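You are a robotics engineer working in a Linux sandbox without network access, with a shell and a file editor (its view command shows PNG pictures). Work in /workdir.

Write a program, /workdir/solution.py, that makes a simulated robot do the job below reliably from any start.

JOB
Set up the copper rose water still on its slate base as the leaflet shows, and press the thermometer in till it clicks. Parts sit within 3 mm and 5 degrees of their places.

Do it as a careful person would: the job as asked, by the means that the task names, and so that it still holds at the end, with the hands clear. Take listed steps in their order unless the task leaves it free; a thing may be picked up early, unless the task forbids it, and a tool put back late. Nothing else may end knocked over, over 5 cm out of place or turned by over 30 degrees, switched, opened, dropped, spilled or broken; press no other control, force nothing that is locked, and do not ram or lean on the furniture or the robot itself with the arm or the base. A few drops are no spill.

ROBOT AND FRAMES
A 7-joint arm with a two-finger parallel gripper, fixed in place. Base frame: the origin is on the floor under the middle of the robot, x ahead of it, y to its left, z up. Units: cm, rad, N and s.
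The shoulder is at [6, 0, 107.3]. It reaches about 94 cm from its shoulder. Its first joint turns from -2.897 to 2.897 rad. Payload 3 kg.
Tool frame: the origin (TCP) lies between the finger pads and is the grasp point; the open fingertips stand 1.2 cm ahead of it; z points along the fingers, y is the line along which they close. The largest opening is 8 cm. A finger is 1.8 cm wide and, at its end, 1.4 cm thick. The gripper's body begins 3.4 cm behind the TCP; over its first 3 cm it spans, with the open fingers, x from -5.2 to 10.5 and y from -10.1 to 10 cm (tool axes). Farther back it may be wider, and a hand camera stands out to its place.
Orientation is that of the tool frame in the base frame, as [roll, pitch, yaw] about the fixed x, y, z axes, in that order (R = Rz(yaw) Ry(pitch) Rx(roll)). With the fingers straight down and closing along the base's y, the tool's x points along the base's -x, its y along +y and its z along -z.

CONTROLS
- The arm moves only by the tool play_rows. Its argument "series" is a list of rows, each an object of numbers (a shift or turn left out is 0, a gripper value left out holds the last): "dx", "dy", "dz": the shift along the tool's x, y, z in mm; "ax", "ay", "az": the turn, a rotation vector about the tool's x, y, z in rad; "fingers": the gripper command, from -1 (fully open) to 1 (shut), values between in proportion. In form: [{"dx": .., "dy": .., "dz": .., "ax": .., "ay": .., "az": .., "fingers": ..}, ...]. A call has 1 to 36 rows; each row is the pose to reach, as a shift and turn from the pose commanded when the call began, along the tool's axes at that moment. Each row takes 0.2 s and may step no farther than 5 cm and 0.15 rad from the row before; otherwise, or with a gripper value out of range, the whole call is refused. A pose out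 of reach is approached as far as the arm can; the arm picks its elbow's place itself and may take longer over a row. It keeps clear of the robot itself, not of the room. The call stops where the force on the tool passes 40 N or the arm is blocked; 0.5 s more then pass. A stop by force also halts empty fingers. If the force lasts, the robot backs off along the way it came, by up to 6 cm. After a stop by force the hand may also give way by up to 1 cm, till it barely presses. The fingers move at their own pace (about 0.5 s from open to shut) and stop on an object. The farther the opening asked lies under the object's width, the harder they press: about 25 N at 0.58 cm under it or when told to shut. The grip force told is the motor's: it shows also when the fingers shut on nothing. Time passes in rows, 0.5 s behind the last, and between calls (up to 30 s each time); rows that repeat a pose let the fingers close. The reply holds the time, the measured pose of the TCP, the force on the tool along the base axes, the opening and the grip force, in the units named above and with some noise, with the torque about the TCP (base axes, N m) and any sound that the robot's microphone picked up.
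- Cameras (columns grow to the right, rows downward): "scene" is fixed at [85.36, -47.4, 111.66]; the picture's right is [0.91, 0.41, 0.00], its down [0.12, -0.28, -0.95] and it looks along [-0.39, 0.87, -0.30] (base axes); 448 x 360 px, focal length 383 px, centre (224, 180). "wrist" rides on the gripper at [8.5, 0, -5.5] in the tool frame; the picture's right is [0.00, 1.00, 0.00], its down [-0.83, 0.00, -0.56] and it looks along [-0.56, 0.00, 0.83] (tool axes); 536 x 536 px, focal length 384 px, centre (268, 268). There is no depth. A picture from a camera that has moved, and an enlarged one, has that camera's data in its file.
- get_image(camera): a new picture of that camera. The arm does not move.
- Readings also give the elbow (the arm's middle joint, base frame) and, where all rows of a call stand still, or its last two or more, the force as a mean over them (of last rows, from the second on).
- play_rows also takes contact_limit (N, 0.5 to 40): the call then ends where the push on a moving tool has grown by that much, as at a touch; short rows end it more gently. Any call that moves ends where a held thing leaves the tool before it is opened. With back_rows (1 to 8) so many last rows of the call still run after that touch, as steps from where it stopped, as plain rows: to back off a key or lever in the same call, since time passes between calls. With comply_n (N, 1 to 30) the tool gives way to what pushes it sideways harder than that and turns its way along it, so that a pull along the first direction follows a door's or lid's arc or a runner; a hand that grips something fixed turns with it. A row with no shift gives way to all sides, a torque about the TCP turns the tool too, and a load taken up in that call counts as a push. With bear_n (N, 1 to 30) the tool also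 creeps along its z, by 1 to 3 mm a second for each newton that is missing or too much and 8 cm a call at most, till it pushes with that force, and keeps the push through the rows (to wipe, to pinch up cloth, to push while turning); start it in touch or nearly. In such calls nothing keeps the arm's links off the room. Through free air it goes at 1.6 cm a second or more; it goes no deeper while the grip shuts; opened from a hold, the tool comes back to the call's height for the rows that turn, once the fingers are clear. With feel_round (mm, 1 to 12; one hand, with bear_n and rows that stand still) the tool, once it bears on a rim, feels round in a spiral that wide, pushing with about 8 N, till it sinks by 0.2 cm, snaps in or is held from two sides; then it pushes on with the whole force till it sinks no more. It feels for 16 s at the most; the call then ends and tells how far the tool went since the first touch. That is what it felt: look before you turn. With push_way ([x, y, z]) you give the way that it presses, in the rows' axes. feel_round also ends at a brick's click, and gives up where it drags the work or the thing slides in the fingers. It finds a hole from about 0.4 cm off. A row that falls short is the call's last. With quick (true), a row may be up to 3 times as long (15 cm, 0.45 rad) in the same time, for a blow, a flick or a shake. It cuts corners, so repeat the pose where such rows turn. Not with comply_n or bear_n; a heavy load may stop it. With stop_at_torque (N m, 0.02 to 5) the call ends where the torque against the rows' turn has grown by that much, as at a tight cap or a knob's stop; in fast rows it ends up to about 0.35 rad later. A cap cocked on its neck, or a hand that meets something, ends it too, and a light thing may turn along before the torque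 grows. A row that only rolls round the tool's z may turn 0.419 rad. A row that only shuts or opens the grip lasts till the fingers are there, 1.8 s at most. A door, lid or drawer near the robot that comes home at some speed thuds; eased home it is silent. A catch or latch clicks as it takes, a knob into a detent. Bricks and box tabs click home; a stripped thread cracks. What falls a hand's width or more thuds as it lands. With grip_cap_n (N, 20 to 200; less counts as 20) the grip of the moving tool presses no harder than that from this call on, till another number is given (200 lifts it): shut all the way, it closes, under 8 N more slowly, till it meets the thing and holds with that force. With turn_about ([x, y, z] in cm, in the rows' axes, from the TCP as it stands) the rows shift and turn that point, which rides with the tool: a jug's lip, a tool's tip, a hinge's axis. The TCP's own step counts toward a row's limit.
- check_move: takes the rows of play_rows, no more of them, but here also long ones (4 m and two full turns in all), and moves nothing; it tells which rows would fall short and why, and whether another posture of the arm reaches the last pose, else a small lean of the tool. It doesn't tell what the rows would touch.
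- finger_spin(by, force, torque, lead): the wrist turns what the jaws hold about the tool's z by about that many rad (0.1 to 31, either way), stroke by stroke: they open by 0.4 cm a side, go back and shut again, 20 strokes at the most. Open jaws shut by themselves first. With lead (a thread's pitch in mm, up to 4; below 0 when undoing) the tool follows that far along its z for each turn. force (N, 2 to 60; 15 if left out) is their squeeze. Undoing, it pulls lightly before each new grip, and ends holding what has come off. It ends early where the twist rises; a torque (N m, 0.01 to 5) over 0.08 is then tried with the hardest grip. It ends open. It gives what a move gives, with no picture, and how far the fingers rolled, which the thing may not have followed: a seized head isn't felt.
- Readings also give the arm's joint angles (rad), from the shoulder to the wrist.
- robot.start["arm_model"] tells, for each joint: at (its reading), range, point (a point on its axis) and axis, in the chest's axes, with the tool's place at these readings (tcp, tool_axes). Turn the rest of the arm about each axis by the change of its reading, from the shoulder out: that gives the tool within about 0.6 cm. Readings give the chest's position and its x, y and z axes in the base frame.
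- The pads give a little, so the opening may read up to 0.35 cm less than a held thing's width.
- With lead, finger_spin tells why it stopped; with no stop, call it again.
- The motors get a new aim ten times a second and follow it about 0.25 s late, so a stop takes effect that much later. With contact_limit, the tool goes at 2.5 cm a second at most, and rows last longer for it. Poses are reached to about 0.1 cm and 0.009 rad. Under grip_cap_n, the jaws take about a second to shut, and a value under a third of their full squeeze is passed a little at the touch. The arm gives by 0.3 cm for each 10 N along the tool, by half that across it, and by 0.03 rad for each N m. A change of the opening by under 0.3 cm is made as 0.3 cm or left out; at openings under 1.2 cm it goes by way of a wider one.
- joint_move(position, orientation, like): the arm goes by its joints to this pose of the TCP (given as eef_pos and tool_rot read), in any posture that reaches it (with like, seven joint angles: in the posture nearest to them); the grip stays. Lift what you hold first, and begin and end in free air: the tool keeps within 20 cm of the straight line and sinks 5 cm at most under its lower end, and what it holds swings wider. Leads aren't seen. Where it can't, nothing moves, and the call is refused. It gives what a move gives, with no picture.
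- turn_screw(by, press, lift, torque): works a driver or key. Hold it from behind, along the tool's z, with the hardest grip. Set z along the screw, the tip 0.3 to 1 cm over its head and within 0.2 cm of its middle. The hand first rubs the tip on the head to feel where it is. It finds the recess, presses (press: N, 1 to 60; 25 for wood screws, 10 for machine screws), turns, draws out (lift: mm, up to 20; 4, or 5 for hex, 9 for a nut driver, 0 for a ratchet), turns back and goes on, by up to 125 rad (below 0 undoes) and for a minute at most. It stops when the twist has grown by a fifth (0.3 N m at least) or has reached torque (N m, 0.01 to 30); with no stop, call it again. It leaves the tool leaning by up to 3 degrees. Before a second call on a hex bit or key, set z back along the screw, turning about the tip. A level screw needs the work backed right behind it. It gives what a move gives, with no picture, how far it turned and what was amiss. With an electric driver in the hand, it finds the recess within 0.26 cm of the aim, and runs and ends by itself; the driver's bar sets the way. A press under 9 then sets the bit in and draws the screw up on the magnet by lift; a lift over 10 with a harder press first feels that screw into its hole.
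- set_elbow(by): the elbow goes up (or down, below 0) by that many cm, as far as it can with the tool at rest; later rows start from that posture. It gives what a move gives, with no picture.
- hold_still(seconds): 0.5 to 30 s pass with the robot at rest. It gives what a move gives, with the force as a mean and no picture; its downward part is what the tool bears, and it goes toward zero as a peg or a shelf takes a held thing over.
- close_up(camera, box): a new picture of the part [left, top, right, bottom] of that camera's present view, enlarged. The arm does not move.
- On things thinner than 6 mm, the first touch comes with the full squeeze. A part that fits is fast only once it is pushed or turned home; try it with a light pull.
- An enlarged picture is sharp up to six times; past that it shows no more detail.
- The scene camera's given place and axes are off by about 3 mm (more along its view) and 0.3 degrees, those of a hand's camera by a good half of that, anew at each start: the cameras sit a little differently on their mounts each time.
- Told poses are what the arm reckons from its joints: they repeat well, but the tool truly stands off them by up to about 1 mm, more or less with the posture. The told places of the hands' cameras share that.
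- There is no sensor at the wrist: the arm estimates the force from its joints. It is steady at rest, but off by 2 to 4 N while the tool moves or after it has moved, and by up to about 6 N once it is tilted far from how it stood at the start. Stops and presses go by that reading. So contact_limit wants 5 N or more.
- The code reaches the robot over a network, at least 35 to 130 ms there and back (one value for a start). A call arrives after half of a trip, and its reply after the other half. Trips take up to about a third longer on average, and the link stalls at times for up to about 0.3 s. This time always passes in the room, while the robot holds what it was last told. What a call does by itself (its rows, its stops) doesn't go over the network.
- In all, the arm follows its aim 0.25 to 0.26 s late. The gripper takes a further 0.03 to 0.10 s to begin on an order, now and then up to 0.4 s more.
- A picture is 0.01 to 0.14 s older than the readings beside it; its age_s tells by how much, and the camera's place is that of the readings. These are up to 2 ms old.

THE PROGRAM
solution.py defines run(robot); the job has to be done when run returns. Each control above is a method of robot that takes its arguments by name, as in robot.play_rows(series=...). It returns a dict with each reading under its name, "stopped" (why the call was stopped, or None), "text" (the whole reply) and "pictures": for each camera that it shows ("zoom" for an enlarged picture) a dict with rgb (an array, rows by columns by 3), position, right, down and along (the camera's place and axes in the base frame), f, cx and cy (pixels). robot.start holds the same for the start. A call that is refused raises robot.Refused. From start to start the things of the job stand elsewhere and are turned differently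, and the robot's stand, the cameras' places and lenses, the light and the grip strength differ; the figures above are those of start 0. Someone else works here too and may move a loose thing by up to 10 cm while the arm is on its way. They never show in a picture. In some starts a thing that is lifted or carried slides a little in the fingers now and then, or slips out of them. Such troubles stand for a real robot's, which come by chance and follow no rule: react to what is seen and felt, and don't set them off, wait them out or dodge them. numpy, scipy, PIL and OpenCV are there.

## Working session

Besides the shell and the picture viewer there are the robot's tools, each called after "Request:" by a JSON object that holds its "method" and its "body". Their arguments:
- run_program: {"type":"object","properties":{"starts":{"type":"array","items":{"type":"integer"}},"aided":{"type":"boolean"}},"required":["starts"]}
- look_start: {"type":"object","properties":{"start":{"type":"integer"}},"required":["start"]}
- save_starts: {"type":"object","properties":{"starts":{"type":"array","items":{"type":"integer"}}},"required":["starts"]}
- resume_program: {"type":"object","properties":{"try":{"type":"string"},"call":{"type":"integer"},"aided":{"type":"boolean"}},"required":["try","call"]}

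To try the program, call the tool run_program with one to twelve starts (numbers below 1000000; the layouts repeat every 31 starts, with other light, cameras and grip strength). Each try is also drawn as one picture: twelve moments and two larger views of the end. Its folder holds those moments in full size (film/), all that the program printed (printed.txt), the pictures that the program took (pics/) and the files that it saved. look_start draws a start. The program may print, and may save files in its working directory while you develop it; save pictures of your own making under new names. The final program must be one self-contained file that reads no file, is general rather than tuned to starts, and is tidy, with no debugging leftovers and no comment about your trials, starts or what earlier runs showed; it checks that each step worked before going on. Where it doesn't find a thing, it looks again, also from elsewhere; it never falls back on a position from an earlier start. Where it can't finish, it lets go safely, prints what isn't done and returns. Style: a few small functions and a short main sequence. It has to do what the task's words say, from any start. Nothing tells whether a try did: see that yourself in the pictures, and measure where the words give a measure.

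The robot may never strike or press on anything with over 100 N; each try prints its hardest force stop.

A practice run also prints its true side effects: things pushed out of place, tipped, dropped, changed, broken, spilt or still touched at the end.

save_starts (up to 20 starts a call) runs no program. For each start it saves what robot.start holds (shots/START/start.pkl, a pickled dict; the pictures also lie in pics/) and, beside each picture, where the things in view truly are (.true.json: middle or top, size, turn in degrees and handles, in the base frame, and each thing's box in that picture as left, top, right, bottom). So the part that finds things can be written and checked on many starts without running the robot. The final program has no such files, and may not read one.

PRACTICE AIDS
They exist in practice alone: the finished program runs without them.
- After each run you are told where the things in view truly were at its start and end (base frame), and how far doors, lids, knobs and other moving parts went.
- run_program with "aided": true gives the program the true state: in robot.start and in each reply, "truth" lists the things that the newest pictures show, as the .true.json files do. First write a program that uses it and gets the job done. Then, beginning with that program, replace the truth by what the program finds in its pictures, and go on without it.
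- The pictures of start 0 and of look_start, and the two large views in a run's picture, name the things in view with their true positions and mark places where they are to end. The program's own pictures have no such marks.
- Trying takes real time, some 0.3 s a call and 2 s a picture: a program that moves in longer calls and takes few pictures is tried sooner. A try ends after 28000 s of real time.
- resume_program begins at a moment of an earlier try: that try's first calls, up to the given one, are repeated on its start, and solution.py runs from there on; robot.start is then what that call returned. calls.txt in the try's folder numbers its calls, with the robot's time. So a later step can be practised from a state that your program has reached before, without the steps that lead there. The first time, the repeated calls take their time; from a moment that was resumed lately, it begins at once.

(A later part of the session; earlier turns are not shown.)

View /workdir/runs/023_start25/film.png

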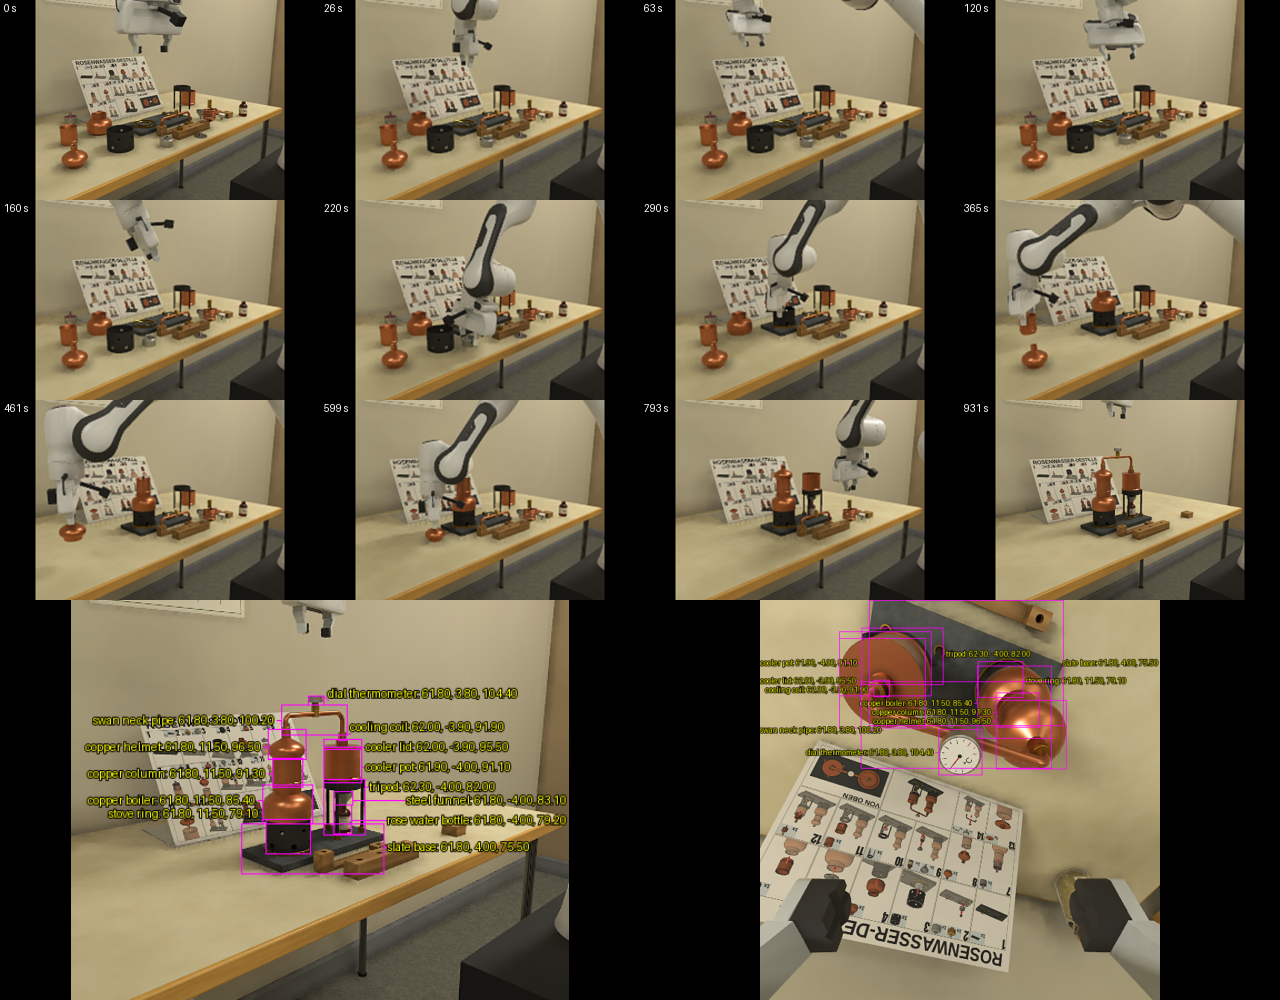

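```bash
cd /workdir && cat build.sh && wc -l src/* && cat src/10_parts.py src/11_shapes.py src/12_kit.py
```

```text
#!/bin/bash
# usage: build.sh [dev files...]
cd /workdir; cat src/*.py "$@" > solution.py; python3 -m py_compile solution.py && echo built $(wc -l < solution.py)
   98 src/10_parts.py
   29 src/11_shapes.py
   80 src/12_kit.py
  270 src/20_vision.py
  149 src/30_arm.py
   94 src/40_bench.py
  196 src/50_find.py
  108 src/60_plan.py
  245 src/70_handle.py
 1269 total
"""Sets up the copper rose water still on its slate base and presses the thermometer home.

Every part is described by the outline of its turned surfaces. The hand camera fits these outlines
to its pictures: on the table to find a part, in the fingers to see how it is held, and on the
still to check that it sits. Lengths are in cm, angles in rad, poses are 4 x 4 matrices.
"""
from collections import namedtuple
from itertools import takewhile

import cv2
import numpy as np
from scipy.linalg import eigh
from scipy.ndimage import maximum_filter1d
from scipy.spatial import ConvexHull, cKDTree
from scipy.spatial.transform import Rotation

# ------------------------------------------------------------------------------------------ poses

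UP = np.array([0.0, 0.0, 1.0])
inv = np.linalg.inv


def pose(at=(0, 0, 0), turn=(0, 0, 0)):
    """The pose with this origin and rotation vector."""
    result = np.eye(4)
    result[:3, :3] = Rotation.from_rotvec(turn).as_matrix()
    result[:3, 3] = at
    return result


def apply(frame, points):
    return np.asarray(points, float) @ frame[:3, :3].T + frame[:3, 3]


def nudged(frame, step):
    """The pose shifted by step[:3] and turned by step[3:], both along its own axes."""
    return frame @ pose(step[:3], step[3:])


def raised(frame, height):
    return pose((0, 0, height)) @ frame


def turned(frame, count, about):
    """The pose, turned in count steps round the vertical through about."""
    return [pose(about, (0, 0, 2 * np.pi * k / count)) @ pose(-about) @ frame for k in range(count)]


def tipped(frame, lean):
    """The pose, tipped up from how it lies till it leans so much."""
    return pose(turn=unit(np.cross(frame[:3, 2], UP)) * (lean_of(frame) - lean)) @ frame


def turn_of(frame):
    return Rotation.from_matrix(frame[:3, :3]).as_rotvec()


def yaw_of(frame):
    return np.arctan2(frame[1, 0], frame[0, 0])


def lean_of(frame):
    return np.arccos(np.clip(frame[2, 2], -1, 1))


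def unit(vectors):
    return vectors / (np.linalg.norm(vectors, axis=-1, keepdims=True) + 1e-12)


def grid(*axes):
    return np.stack(np.meshgrid(*axes), -1).reshape(-1, len(axes)).astype(float)


# ---------------------------------------------------------------------------------------- the kit

Lathe = namedtuple("Lathe", "profile frame drawn")


def lathe(numbers, at=(0, 0, 0), turn=(0, 0, 0), drawn="all"):
    """A turned body. Its profile (r, z, r, z, ...) runs out along the foot, up, and back inside.

    drawn tells which of its edges show in pictures: "all", "sides" or None.
    """
    return Lathe(np.reshape(numbers, (-1, 2)).astype(float), pose(at, turn), drawn)


def thrice(numbers, radius, at=(0, 0, 0)):
    angles = np.radians([90, 210, 330])
    return [lathe(numbers, np.add(at, [radius * np.cos(a), radius * np.sin(a), 0])) for a in angles]


def stroke(start, end):
    """A straight line on the leaflet, which leans back from its foot."""
    a, b = apply(pose((0, 0, 0.5), (1.065, 0, 0)), [[*start, 0], [*end, 0]])
    turn = unit(np.cross([0, 0, 1], b - a)) * np.arccos(unit(b - a)[2])
    return lathe([.01, 0, .01, np.linalg.norm(b - a)], a, turn)


SHAPES = {
    "burner": [lathe([0, 0, 2.3, 0, 2.35, .08, 2.35, 2.25, 2.05, 2.56, .89, 2.56, .89, 3.16, .64, 3.16, .54, 3.05, .54, 2.56, 0, 2.56])],
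    "wick": [lathe([0, 0, .44, 0, .44, .57, 1.02, .57, 1.02, 1.6, .34, 1.6, .34, 1.96, .27, 1.96, .27, 2.38, 0, 2.38])],
    "ring": [lathe([4.11, 0, 4.39, 0, 4.39, 6.57, 4.21, 6.57, 4.11, 6.46, 4.11, 0])],
    "boiler": [lathe([0, 0, 4.0, 0, 4.0, .72, 4.6, .72, 4.79, 1.2, 4.78, 3.55, 4.5, 4.56, 3.6, 5.45, 2.79, 5.79, 2.79, 7.58, 2.67, 7.58, 2.54, 7.39, 2.54, 5.79, 2.08, 5.79])],
    "sieve": [lathe([0, 0, 2.45, 0, 2.45, .2, .55, .2, .55, 1.68, .45, 1.78, 0, 1.78])],
    "column": [lathe([2.21, 0, 2.44, 0, 2.44, 1.0, 2.84, 1.0, 2.84, 1.4, 2.74, 1.5, 2.74, 5.7, 2.84, 5.7, 2.84, 6.2, 2.67, 6.2, 2.55, 6.07, 2.55, 1.4, 2.21, 1.4, 2.21, 0])],
    "basket": [lathe([0, 0, 2.3, 0, 2.44, .14, 2.44, 3.2, 2.36, 3.2, 2.36, 2.9]), lathe([2.35, 3.0, .55, 3.0], drawn=None), lathe([.55, 3.3, .55, 5.48, .45, 5.58, 0, 5.58])],
    "helmet": [lathe([0, 0, 2.44, 0, 2.44, 1.0, 2.85, 1.0, 3.35, 1.56, 3.58, 2.2, 3.33, 3.0, 2.52, 3.76, .9, 4.59, .9, 6.18, .65, 6.18, .5, 6.03, .5, 4.1])],
    "bottle": [lathe([0, 0, 1.65, 0, 1.86, .22, 1.86, 1.39]), lathe([1.87, 1.39, 1.87, 4.17]), lathe([1.86, 4.17, 1.86, 4.66, 1.67, 5.14, 1.35, 5.4, .89, 5.62, .89, 6.77, .6, 6.77, .49, 5.82])],
    "funnel": [lathe([0, 0, .45, 0, .45, 1.49, .95, 1.49, .95, 1.8, 2.1, 3.08, 2.1, 4.08, 2.03, 4.08, 2.03, 3.11, .33, 1.58, .33, 0])],
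    "tripod": [lathe([3.68, 10.32, 4.05, 10.32, 4.05, 12.3, 3.78, 12.3, 3.68, 12.19, 3.68, 10.32])] + thrice([0, 0, .39, 0, .39, 11.9, .3, 12.0, 0, 12.0], 4.55),
    "pot": [lathe([.5, 0, 3.57, 0, 3.57, 1.0, 4.04, 1.0, 4.04, 1.3, 3.85, 1.55, 3.85, 7.3, 4.02, 7.5, 4.02, 7.75, 3.78, 7.75, 3.67, 7.63, 3.67, .5, 1.0, .5, 1.0, 1.2, .75, 1.2, .5, .9, .5, 0])],
    "coil": [lathe([0, 0, .33, 0, .45, .12, .45, 2.41, 1.04, 2.41, 1.04, 2.8, 0, 2.8]), lathe([0, 8.21, .79, 8.21, .79, 11.38, .69, 11.38, .51, 11.2, .51, 10.0]),
             lathe([2.25, 3.25, 2.6, 3.65, 2.6, 6.95, 2.25, 7.35, 1.93, 6.95, 1.93, 3.65, 2.25, 3.25], drawn=None), lathe([2.61, 3.65, 2.61, 6.85], drawn="sides")],
    "lid": [lathe([.89, 0, 3.55, 0, 3.55, .58, 3.99, .58, 3.99, .76, 1.25, .76, 1.25, 2.18, .89, 2.18, .89, 0])],
    "pipe": [lathe([0, 2.08, .43, 2.08, .43, 3.2, .84, 3.2, .84, 3.67, .47, 3.67], (-7.75, 0, 0)), lathe([.47, 3.67, .47, 4.7], (-7.75, 0, 0), drawn="sides"),
             lathe([0, 0, .43, 0, .43, 1.16, .84, 1.16, .84, 1.61, .47, 1.61], (7.75, 0, 0)), lathe([.47, 1.61, .47, 4.7], (7.75, 0, 0), drawn="sides"),
             lathe([.47, -6.6, .47, 6.6], (0, 0, 5.76), (0, np.pi / 2, 0), "sides"),
             lathe([0, 5.18, .78, 5.18, .78, 6.4]), lathe([.78, 6.4, .78, 7.65, .51, 7.65, .4, 7.51, .4, 6.4])],
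    "thermometer": [lathe([0, 0, .32, 0, .32, 1.09, .7, 1.09, .7, 1.47, 1.5, 1.47, 1.5, 2.55, 1.36, 2.68, 0, 2.68])],
}
SLATE = ([lathe([4.9, 0, 4.9, .6, 4.62, .6, 4.5, .48, 4.5, 0], (-7.75, 0, 0)),
          lathe([2.8, 0, 2.8, .5, 2.57, .5, 2.45, .38, 2.45, 0], (-7.75, 0, 0)),
          lathe([2.3, 0, 2.3, .6, 2.07, .6, 1.95, .48, 1.95, 0], (7.75, 0, 0))]
         + thrice([.85, 0, .85, 1.2, .61, 1.2, .46, 1.05, .46, 0], 4.55, (7.75, 0, 0)))
LEAFLET = ([stroke((x0, y), (x1, y)) for x0, x1, y in ((-21, 21, 0), (7.4, 19.6, 1.4), (7.4, 19.6, 7))]
           + [stroke((x, y0), (x, y1)) for x, y0, y1 in ((-21, 0, 18), (21, 0, 18), (7.4, 1.4, 7), (19.6, 1.4, 7))])


def middle_of(shape):
    return np.mean([apply(body.frame, [0, 0, body.profile[:, 1].mean()]) for body in shape], 0)


def skin(shape):
    """Points on the whole surface of a shape."""
    points = []
    for body in shape:
        for a, b in zip(body.profile, body.profile[1:]):
            for r, z in np.linspace(a, b, int(np.linalg.norm(b - a) / 0.3) + 2):
                angle = np.linspace(0, 2 * np.pi, int(20 * r) + 1, endpoint=False)
                points.append(apply(body.frame, np.c_[r * np.cos(angle), r * np.sin(angle), z + 0 * angle]))
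    return np.vstack(points)


def boxes(*limits):
    """Points that fill these boxes (x from, x to, y from, y to, z from, z to)."""
    return np.vstack([grid(*[np.linspace(a, b, int((b - a) / 0.6) + 2) for a, b in np.reshape(box, (3, 2))]) for box in limits])


TABLE, SLATE_TOP, TOWER = 74.0, 75.8, 7.75
SKINS = {name: skin(shape) for name, shape in SHAPES.items()}
SKINS["slate"] = np.vstack([skin(SLATE), boxes([-14.6, 14.2, -6.5, 6.5, -1.8, 0],      # the slate itself
                                               [-7, 11, -18.5, -14.5, -1.8, 1.2],      # the rack
                                               [27.6, 31.8, -16.1, -11.9, -1.8, 0.7],  # the block
                                               [-9.4, 8.9, -11.9, -9.1, -1.8, -1],     # the pipe's cradle
                                               [-9.4, -6.6, -11.9, -9.1, -1, 2.1],
                                               [6.1, 8.9, -11.9, -9.1, -1, 0],
                                               [-61, -37, 34, 34.5, -1.8, 11],         # the jars
                                               [-61, -37, 34, 42, -1.8, -1.5])])
SKINS["leaflet"] = np.vstack([apply(pose(turn=(1.065, 0, 0)), boxes([-21.5, 21.5, 0, 31, 0, 0.3])), boxes([-21.5, 21.5, 0, 20, 0, 0.3])])

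# Where a part may wait in a holder, in the slate's frame.
HOLDERS = {"wick": (-4.8, -16.5, .6), "funnel": (.7, -16.5, -.3), "coil": (7.7, -16.5, -1.2),
           "thermometer": (29.7, -14, .1), "pipe": (-.27, -10.47, -1.2)}

# A place to hold a part: the height of the pads' middle, the width there, the radius if it is a wall
# that is pinched, how much wider the fingers stand as they come and go, and the axis of what is held.
Hold = namedtuple("Hold", "height width wall slack axis", defaults=(0, 1.3, pose()))

# The parts in the leaflet's order: what each goes on, how far its foot is above the foot of that, how
# deep it goes in, and where to hold it. Further holds serve for turning it over.
Part = namedtuple("Part", "title on rise depth holds")
KIT = {
    "burner": Part("spirit burner", "slate", 0, 0.6, [Hold(1.8, 4.7), Hold(0.8, 4.7)]),
    "wick": Part("wick holder", "burner", 2.6, 0.6, [Hold(1.7, 2.05), Hold(1.0, 2.05)]),
    "ring": Part("stove ring", "slate", 0, 5.1, [Hold(5.6, 0.4, 4.22), Hold(1.0, 0.4, 4.22)]),
    "boiler": Part("boiler", "ring", 5.82, 0.7, [Hold(6.85, 5.55)]),
    "sieve": Part("sieve plate", "boiler", 5.78, 1.8, [Hold(1.4, 1.1, slack=0.6), Hold(0.1, 4.9)]),
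    "column": Part("column", "boiler", 6.58, 1.4, [Hold(4.9, 5.7), Hold(2.0, 5.7)]),
    "basket": Part("petal basket", "column", 1.4, 4.8, [Hold(5.1, 1.1, slack=0.6), Hold(1.6, 4.9)]),
    "helmet": Part("helmet", "column", 5.2, 1.8, [Hold(5.7, 1.8), Hold(0.0, 4.9)]),
    "bottle": Part("bottle", "slate", 0, 1.2, [Hold(4.0, 3.7), Hold(1.5, 3.7)]),
    "funnel": Part("funnel", "bottle", 5.3, 1.5, [Hold(3.6, 4.2), Hold(3.0, 4.2)]),
    "tripod": Part("tripod", "slate", 0, 9.4, [Hold(11.4, 0.45, 3.83), *(Hold(8.5, 0.78, axis=leg.frame) for leg in SHAPES["tripod"][1:])]),
    "pot": Part("cooler pot", "tripod", 11.4, 0.9, [Hold(6.5, 0.45, 3.78), Hold(0.0, 7.15, slack=0.85)]),
    "coil": Part("cooling coil", "pot", -0.96, 8.75, [Hold(10.2, 1.6), Hold(5.3, 5.2)]),
    "lid": Part("cooler lid", "coil", 8.15, 3.2, [Hold(2.0, 2.5), Hold(-0.4, 7.1, slack=0.9)]),
    "pipe": Part("swan neck pipe", "coil", 10.16, 1.2, [Hold(7.45, 1.56)]),
    "thermometer": Part("thermometer", "pipe", 6.6, 1.1, [Hold(1.95, 3.0), Hold(1.5, 3.0)]),
}
LEFT = ("burner", "wick", "ring", "boiler", "sieve", "column", "basket", "helmet")
TURNS = {"tripod": 3, "pipe": 1}        # the parts that are not round, and how many ways round they fit


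def rests(name):
    """The turns (rotation vectors) with which a part can lie on a level top, upright first."""
    if name in TURNS:
        return [(angle, 0, 0) for angle in {"tripod": (0, 1.44, np.pi), "pipe": (0, np.pi / 2, -np.pi / 2)}[name]]
    hull = ConvexHull(np.vstack([body.profile * [side, 1] for body in SHAPES[name] for side in (1, -1)]))
    lengths = np.linalg.norm(np.diff(hull.points[hull.simplices], axis=1)[:, 0], axis=1)
    return [(0, lean, 0) for lean in np.unique(np.arccos(-hull.equations[lengths > 0.15 * np.ptp(hull.points, axis=0).max(), 1]).round(2).tolist() + [0])]


def resting(name, frame, spot):
    """A part turned as in frame, with its middle over spot and its lowest point level with it."""
    points = apply(frame, SKINS[name])
    return pose(spot - [*apply(frame, middle_of(SHAPES[name]))[:2], points[:, 2].min()]) @ frame
```

```bash
cd /workdir && cat src/60_plan.py src/70_handle.py
```

```text
# -------------------------------------------------------------------------------- choosing a grip

HEADINGS = 24
SURFACES = {name: cKDTree(SKINS[name]) for name in KIT}

Grip = namedtuple("Grip", "part hold")      # the part's pose in the tool's frame, and where it is held


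def seat_of(bench, name):
    """Where a part belongs: between its place in the leaflet and where the part under it was seen."""
    part = KIT[name]
    seat = bench.poses["slate"] @ pose((-TOWER if name in LEFT else TOWER, 0, 0))
    if name == "pipe":
        left, right = bench.poses["helmet"][:3, 3], bench.poses["coil"][:3, 3]
        return pose((*(left + right)[:2] / 2, right[2] + part.rise), (0, 0, np.arctan2(*(right - left)[1::-1])))
    if name == "thermometer":
        return raised(bench.poses["pipe"], part.rise)
    if part.on != "slate":
        under = bench.poses[part.on][:3, 3]
        seat[:3, 3] = under + (seat[:3, 3] - under) * [0.4, 0.4, 0] + [0, 0, part.rise]
    return seat


def seats_of(bench, name):
    """The turns of a part's seat that are all alike."""
    seat = seat_of(bench, name)
    return turned(seat, TURNS.get(name, HEADINGS), seat[:3, 3])


def spare_seats(bench, name):
    """Sets of poses on a clear spot, the best first: upright, leaning so that the part rights itself, lying."""
    spots = apply(bench.poses["slate"], grid(np.arange(-50, 51, 2), np.arange(-20, 21, 2), [TABLE - SLATE_TOP]))
    stretch = np.abs(np.linalg.norm((spots - SHOULDER)[:, :2], axis=1) - 54)
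    spot = spots[np.argmax(free_room(bench, name)(spots, 12) - 0.5 * np.maximum(stretch - 12, 0))]
    frame, points = bench.poses[name], SKINS[name]
    tipping = np.arctan2(np.ptp(points[points[:, 2] < 0.1, 1]) / 2, points[:, 2].mean())
    standing = [] if name == "pipe" else [0, *np.arange(0.35, tipping - 0.2, 0.35)]
    *sets, lying = (turned(resting(name, tipped(frame, lean), spot), HEADINGS, spot) for lean in (*standing, np.pi / 2))
    handy = pose(turn=(0, 0, bearing(spot) + 1.15))[:3, 0]      # where the top of a lying part best points, for the wrist
    return sets + [[seat for seat in lying if seat[:3, 2] @ handy > 0.8]] * bool(lean_of(frame) > 0.3)


def jaws(hold):
    return hold.width + hold.slack


def grips_at(frame, hold, tilt, side, shift):
    """The grips all round a part, with the hand tilted from its axis and the pads shifted out and up.

    One of them has the jaws level if the part lies, or the hand in line with the arm if it stands.
    """
    x, y, _ = (UP if abs(frame[2, 2]) < 0.95 else frame[:3, 3] - SHOULDER) @ frame[:3, :3]
    tool = tool_pose((-shift[0] * np.sign(tilt), side * hold.wall, hold.height + shift[1]), 0, tilt) @ pose((0, 0, -0.3))
    return [Grip(inv(hold.axis @ pose(turn=(0, 0, np.arctan2(y, x))) @ tool), hold) for tool in turned(tool, HEADINGS, np.zeros(3))]


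def backed(frame, grip, distance):
    """The tool's pose with the open fingers this far off a part at frame."""
    way = unit(0.1 * UP - np.sign(grip.part[2, 2]) * frame[:3, 2]) if grip.hold.wall else UP
    return pose(distance * way) @ frame @ inv(grip.part)


def awkwardness(name, frame, grip, gaps):
    """How hard it is to bring the hand to this grip on a part at frame; infinite if it can't be done."""
    tool, hand, cost = frame @ inv(grip.part), hand_balls(jaws(grip.hold)), 0.0
    if tool[2, 2] > -0.35:
        return np.inf
    for distance in (0, 1.5, 3.5, 6, 9):
        balls = robot_balls(backed(frame, grip, distance), hand)
        if balls is None:
            return np.inf
        room = gaps(balls) / np.minimum(1.5 * balls[:, 3], 3)
        own = SURFACES[name].query(apply(inv(frame), balls[:, :3]), distance_upper_bound=3)[0] - balls[:, 3]
        if min(room.min(), own.min()) < 0.1:
            return np.inf
        cost += np.sum(np.maximum(1 - room, 0) ** 2 * np.minimum(balls[:, 3], 3))
    return cost + 0.1 * (polar(tool)[3] - 0.3) ** 2 + 3 * (1 + tool[2, 2])


def best_seat(name, seats, grip, gaps):
    """The cost of the seat that best suits a part held in this grip, and that seat."""
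    return min(((awkwardness(name, seat, grip, gaps), seat) for seat in seats), key=lambda pair: pair[0])


def choose_grip(bench, name, seats, holds, *ignored):
    """The grip that can best both pick the part and bring it to one of the seats, or None."""
    frame, gaps, least, best = bench.poses[name], bench.gauge(name, *ignored), np.inf, None
    alike = name not in TURNS and lean_of(seats[0]) < 0.01      # every heading suits the seats equally well
    ways = [(6 * tilt ** 2 + 3 * sum(shift), hold, tilt, side, shift)
            for hold in holds for tilt in np.radians(np.arange(-170, 171, 10)) for side in ((1, -1) if hold.wall else (0,))
            for shift in ((0, 0), (0, 0.35), (0.45, 0), (0.45, 0.35), (0.8, 0.35))[:5 if tilt else 1]]
    for penalty, *way in sorted(ways, key=lambda way: way[0]):
        if least < penalty + 3:
            break
        picks = sorted(((penalty + awkwardness(name, frame, grip, gaps), grip) for grip in grips_at(frame, *way)), key=lambda pair: pair[0])
        for cost, grip in picks[:1 if alike else None]:
            if cost < least and (cost := cost + best_seat(name, seats, grip, gaps)[0]) < least:
                least, best = cost, grip
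    return best




def spare_move(bench, name, *ignored):
    """A grip and the seats on a clear spot that it can bring the part to, or None."""
    for seats in spare_seats(bench, name):
        if grip := choose_grip(bench, name, seats, KIT[name].holds, *ignored):
            return grip, seats


# ---------------------------------------------------------------------------------- handling parts

SQUEEZE, TOUCH = 25, 6      # N
STEM_IN = 0.74              # no higher than this above its seat, the thermometer's stem is in the socket


def see(hand, bench, name, frame, spread):
    """The pose and the score of a part near frame, from a close picture."""
    picture = hand.look(np.vstack([apply(frame, SKINS[name][::9]) + shift for shift in grid(*[[-0.7, 0.7]] * 3)]))
    return fit([picture], SHAPES[name], frame, spread, bench.near(frame, name))


def check_grip(hand):
    """Sees how the part really sits in the fingers, where it may have slid."""
    points = apply(hand.tool @ hand.grip.part, SKINS[hand.held][::9])
    picture = hand.look(np.vstack([points + shift for shift in grid(*[[-1.2, 1.2]] * 3)]))
    shape = [body._replace(frame=hand.grip.part @ body.frame) for body in SHAPES[hand.held]]
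    near = fit([picture], shape, hand.tool, [.06, .03, .04, .01, .02, .015])
    far = fit([picture], shape, hand.tool, [.8, .1, 1.2, .03, .35, .03])
    frame, score = far if far[1] > near[1] + 0.05 else near
    if score < PRESENT:
        raise Trouble("it can't be made out in the fingers")
    hand.grip = hand.grip._replace(part=inv(hand.tool) @ frame @ hand.grip.part)


def grasp(hand, bench, name, grip):
    """Takes a last look at a part from just above it, and closes the fingers on it."""
    frame, width = bench.poses[name], grip.hold.width
    travel(hand, bench, backed(frame, grip, 6), jaws(grip.hold))
    frame, score = see(hand, bench, name, frame, play(name, frame, 0.5))
    if score < PRESENT:
        raise Trouble("it is not where it was")
    bench.poses[name], tool = frame, backed(frame, grip, 0)
    hand.go(backed(frame, grip, 2.5), 1.5)
    hand.go(tool, 0.5, contact_limit=TOUCH)
    if np.abs(hand.tool - tool).max() > 0.35:
        raise Trouble("the fingers met something")
    hand.set_jaws(0, grip_cap_n=SQUEEZE)
    if not -0.45 * width ** 0.5 < hand.opening - width < 0.4:
        raise Trouble("the fingers did not close on it")
    centred = inv(hand.tool) @ frame
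    centred[1, 3] = grip.part[1, 3]
    hand.held, hand.grip = name, grip._replace(part=centred)


def lift(hand):
    tool = hand.aim
    if not (hand.go(raised(tool, 4), 0.7) and hand.go(raised(tool, 8), 2)):
        raise Trouble(f"the lift was stopped: {hand.reply['stopped']}")
    check_grip(hand)


def carry(hand, bench, seats, depth):
    """Brings the held part over the seat that suits its grip best. Returns that seat."""
    cost, seat = best_seat(hand.held, seats, hand.grip, bench.gauge(hand.held))
    if cost == np.inf:
        raise Trouble("it can't be set down as it is held")
    travel(hand, bench, raised(seat, depth + 2.5) @ inv(hand.grip.part))
    check_grip(hand)
    return seat


def above(hand, seat):
    """How far the held part is above seat."""
    return (hand.tool - seat @ inv(hand.grip.part))[2, 3]


def lower(hand, seat, depth):
    """Lowers the held part onto seat until it touches."""
    goal = seat @ inv(hand.grip.part)
    heights = [h for h in (depth + 0.3, 1.6) if h <= depth + 0.3]
    if all(hand.go(raised(goal, h), 0.5 if h > depth else 0.3, contact_limit=TOUCH) for h in heights):
        hand.go(raised(goal, -0.05), 0.15, contact_limit=TOUCH)


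def set_in(hand, seat, depth):
    """Sets the held part into its seat, trying a little to each side if it catches."""
    for k in range(12):
        lower(hand, pose(0.075 * np.sqrt(k) * np.array([np.cos(2.4 * k), np.sin(2.4 * k), 0])) @ seat, depth)
        if above(hand, seat) < 0.25:
            return
        hand.go(raised(seat, depth + 1) @ inv(hand.grip.part), 0.7)
        check_grip(hand)
    raise Trouble("it does not go in")


def press_in(hand, bench):
    """Feels for the socket with the thermometer's stem, then presses harder and harder until it clicks."""
    seat = pose(seat_of(bench, hand.held)[:3, 3], (0, 0, yaw_of(hand.tool @ hand.grip.part)))
    goal, down = seat @ inv(hand.grip.part), [float(x) for x in -hand.tool[2, :3]]
    hand.set_jaws(0, grip_cap_n=70)
    if above(hand, seat) > STEM_IN:
        lower(hand, seat, KIT[hand.held].depth)
    if above(hand, seat) > STEM_IN:
        hand.follow([hand.aim] * 4, bear_n=10, feel_round=3, push_way=down)
    if above(hand, seat) > STEM_IN:
        raise Trouble("it does not go in")
    hand.go(raised(goal, above(hand, seat)))
    for force in (10, 17, 24, 30):
        if hand.held not in hand.clicked:
            hand.follow([hand.aim] * 8, bear_n=force, push_way=down)
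    hand.go(raised(hand.aim, 0.025 * hand.reply["ft_force"][2]))
    hand.go(raised(goal, above(hand, seat)))


def let_go(hand, bench):
    frame, grip = hand.tool @ hand.grip.part, hand.grip
    bench.poses[hand.held], hand.held = frame, None
    hand.set_jaws(max(jaws(grip.hold), hand.opening + 0.6))
    back = hand.aim @ inv(backed(frame, grip, 0))
    hand.follow([back @ backed(frame, grip, distance) for distance in (0.4, 1, 1.7, 2.5, 4, 6, 6)])


def check_seat(hand, bench, name):
    """Sees that the part just let go sits where it belongs, and notes its place for the parts to come."""
    seat, top = seat_of(bench, name), KIT[name].holds[0].height * UP
    guess = pose(seat[:3, 3], (0, 0, yaw_of(bench.poses[name])))
    frame, score = see(hand, bench, name, guess, [.15, .15, .15, .03, .03, .02 * (name in TURNS)])
    offset = apply(frame, top) - apply(seat, top)
    if score < PRESENT or np.abs(offset).max() > 0.27 or lean_of(frame) > 0.07:
        raise Trouble("it does not sit in its place")
    if name == "thermometer" and name not in hand.clicked:
        raise Trouble("it has not clicked")
    bench.poses[name] = pose(seat[:3, 3] + offset * [1, 1, 0], (0, 0, yaw_of(frame)))
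    bench.done.append(name)


def put_back(hand, bench):
    """Lowers the held part to where it was picked, or failing that straight down."""
    try:
        hand.go(within_reach(raised(hand.tool, 3)), 1)
        travel(hand, bench, raised(bench.poses[hand.held], 5) @ inv(hand.grip.part))
        lower(hand, bench.poses[hand.held], 4)
    except Trouble:
        if not hand.empty():
            hand.go(raised(hand.tool, TABLE - hand.tool[2, 3]), 1, contact_limit=TOUCH)


def free_hand(hand, bench):
    """Leaves the hand empty and in free air, whatever has gone wrong."""
    if hand.held and not hand.empty():
        put_back(hand, bench)
    if hand.held:
        let_go(hand, bench)
    else:
        hand.set_jaws(hand.opening + 0.6)
        hand.go(within_reach(raised(hand.tool, 6)), 1)


# ---------------------------------------------------------------------------------------- the job


def shift_leaflet(hand, bench, name):
    """Slides the leaflet's corner beside a part back by three fingers' width."""
    leaflet, gaps, gaps_beyond = bench.poses["leaflet"], bench.gauge(), bench.gauge("leaflet")
    side = np.sign(apply(inv(leaflet), bench.poses[name][:3, 3])[0])
    starts = [tool_pose(apply(leaflet, (x * side, -3, 3)), yaw_of(leaflet) + np.pi / 2 + turn, tilt)
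              for x, turn, tilt in grid([19, 16], np.arange(-0.9, 1, 0.15), np.arange(0.3, 1.1, 0.1))]
    push = pose(7 * leaflet[:3, 1])
    start, room = best_of((tool, min(clearance(tool, 0, gaps), clearance(push @ tool, 0, gaps_beyond))) for tool in starts)
    bench.leaflet_shifted = True
    if room < 0.3:
        raise Trouble("the leaflet is in the way")
    travel(hand, bench, raised(start, 8), opening=0)
    hand.raise_elbow()
    if hand.go(start, 0.5, contact_limit=TOUCH):
        hand.go(push @ start, 0.4, contact_limit=25)
    hand.go(start, 1)
    find_leaflet([look_at(hand, bench, apply(leaflet, (x, 0, 0))) for x in (-6, 8)], bench, leaflet)


def set_aside(hand, bench, name, grip, seats):
    grasp(hand, bench, name, grip)
    lift(hand)
    lower(hand, raised(carry(hand, bench, seats, 1), -0.2), 1)
    let_go(hand, bench)
    find_again(hand, bench, name)


def make_way(hand, bench, name):
    """Where no grip brings a part to its seat, moves that part to a clear spot, or else what stands in the way."""
    loose = [other for other in bench.loose(bench.poses[name][:3, 3], 18) if other != "pipe" or other == name]
    loose += ["leaflet"] * (not bench.leaflet_shifted)
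    for k, other in enumerate(loose):
        if move := spare_move(bench, name, *loose[:k + 1]):
            if other == "leaflet":
                return shift_leaflet(hand, bench, name)
            if other == name or (move := spare_move(bench, other)):
                return set_aside(hand, bench, other, *move)
    raise Trouble("there is no way to grip it")


def fit_part(hand, bench, name):
    """Takes one part to its seat."""
    look_over(hand, bench, name)
    part, seats = KIT[name], seats_of(bench, name)
    grip = choose_grip(bench, name, seats, part.holds[:1])
    if grip is None:
        return make_way(hand, bench, name)
    grasp(hand, bench, name, grip)
    if name != "thermometer":
        lift(hand)
        set_in(hand, carry(hand, bench, seats, part.depth), part.depth)
    else:
        if np.linalg.norm((bench.poses[name] - seats[0])[:3, 3]) > 1:     # once in the socket, it would lift the pipe
            lift(hand)
            carry(hand, bench, seats, part.depth)
        press_in(hand, bench)
    let_go(hand, bench)
    check_seat(hand, bench, name)


def recover(hand, bench, name):
    free_hand(hand, bench)
    find_again(hand, bench, name)
    review(hand, bench)


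def assemble(hand, bench, tries=14):
    """Fits the parts in the leaflet's order. After trouble it finds the part anew and starts over with it."""
    tried, step = [], fit_part
    while name := next((name for name in KIT if name not in bench.done), None):
        if tried.count(name) == tries:
            raise Trouble(f"the {KIT[name].title} could not be fitted")
        tried.append(name)
        try:
            step(hand, bench, name)
            step = fit_part
        except Trouble as trouble:
            print(f"{KIT[name].title}: {trouble}")
            step = recover


def run(robot):
    hand, bench = Hand(robot), Bench()
    try:
        find_slate(hand, bench)
        survey(hand, bench)
        assemble(hand, bench)
    except (Trouble, robot.Refused) as trouble:
        print(f"Stopped: {trouble}. Not fitted:", ", ".join(KIT[name].title for name in KIT if name not in bench.done))
        free_hand(hand, bench)
    hand.go(within_reach(raised(hand.tool, 8)), opening=8)
```

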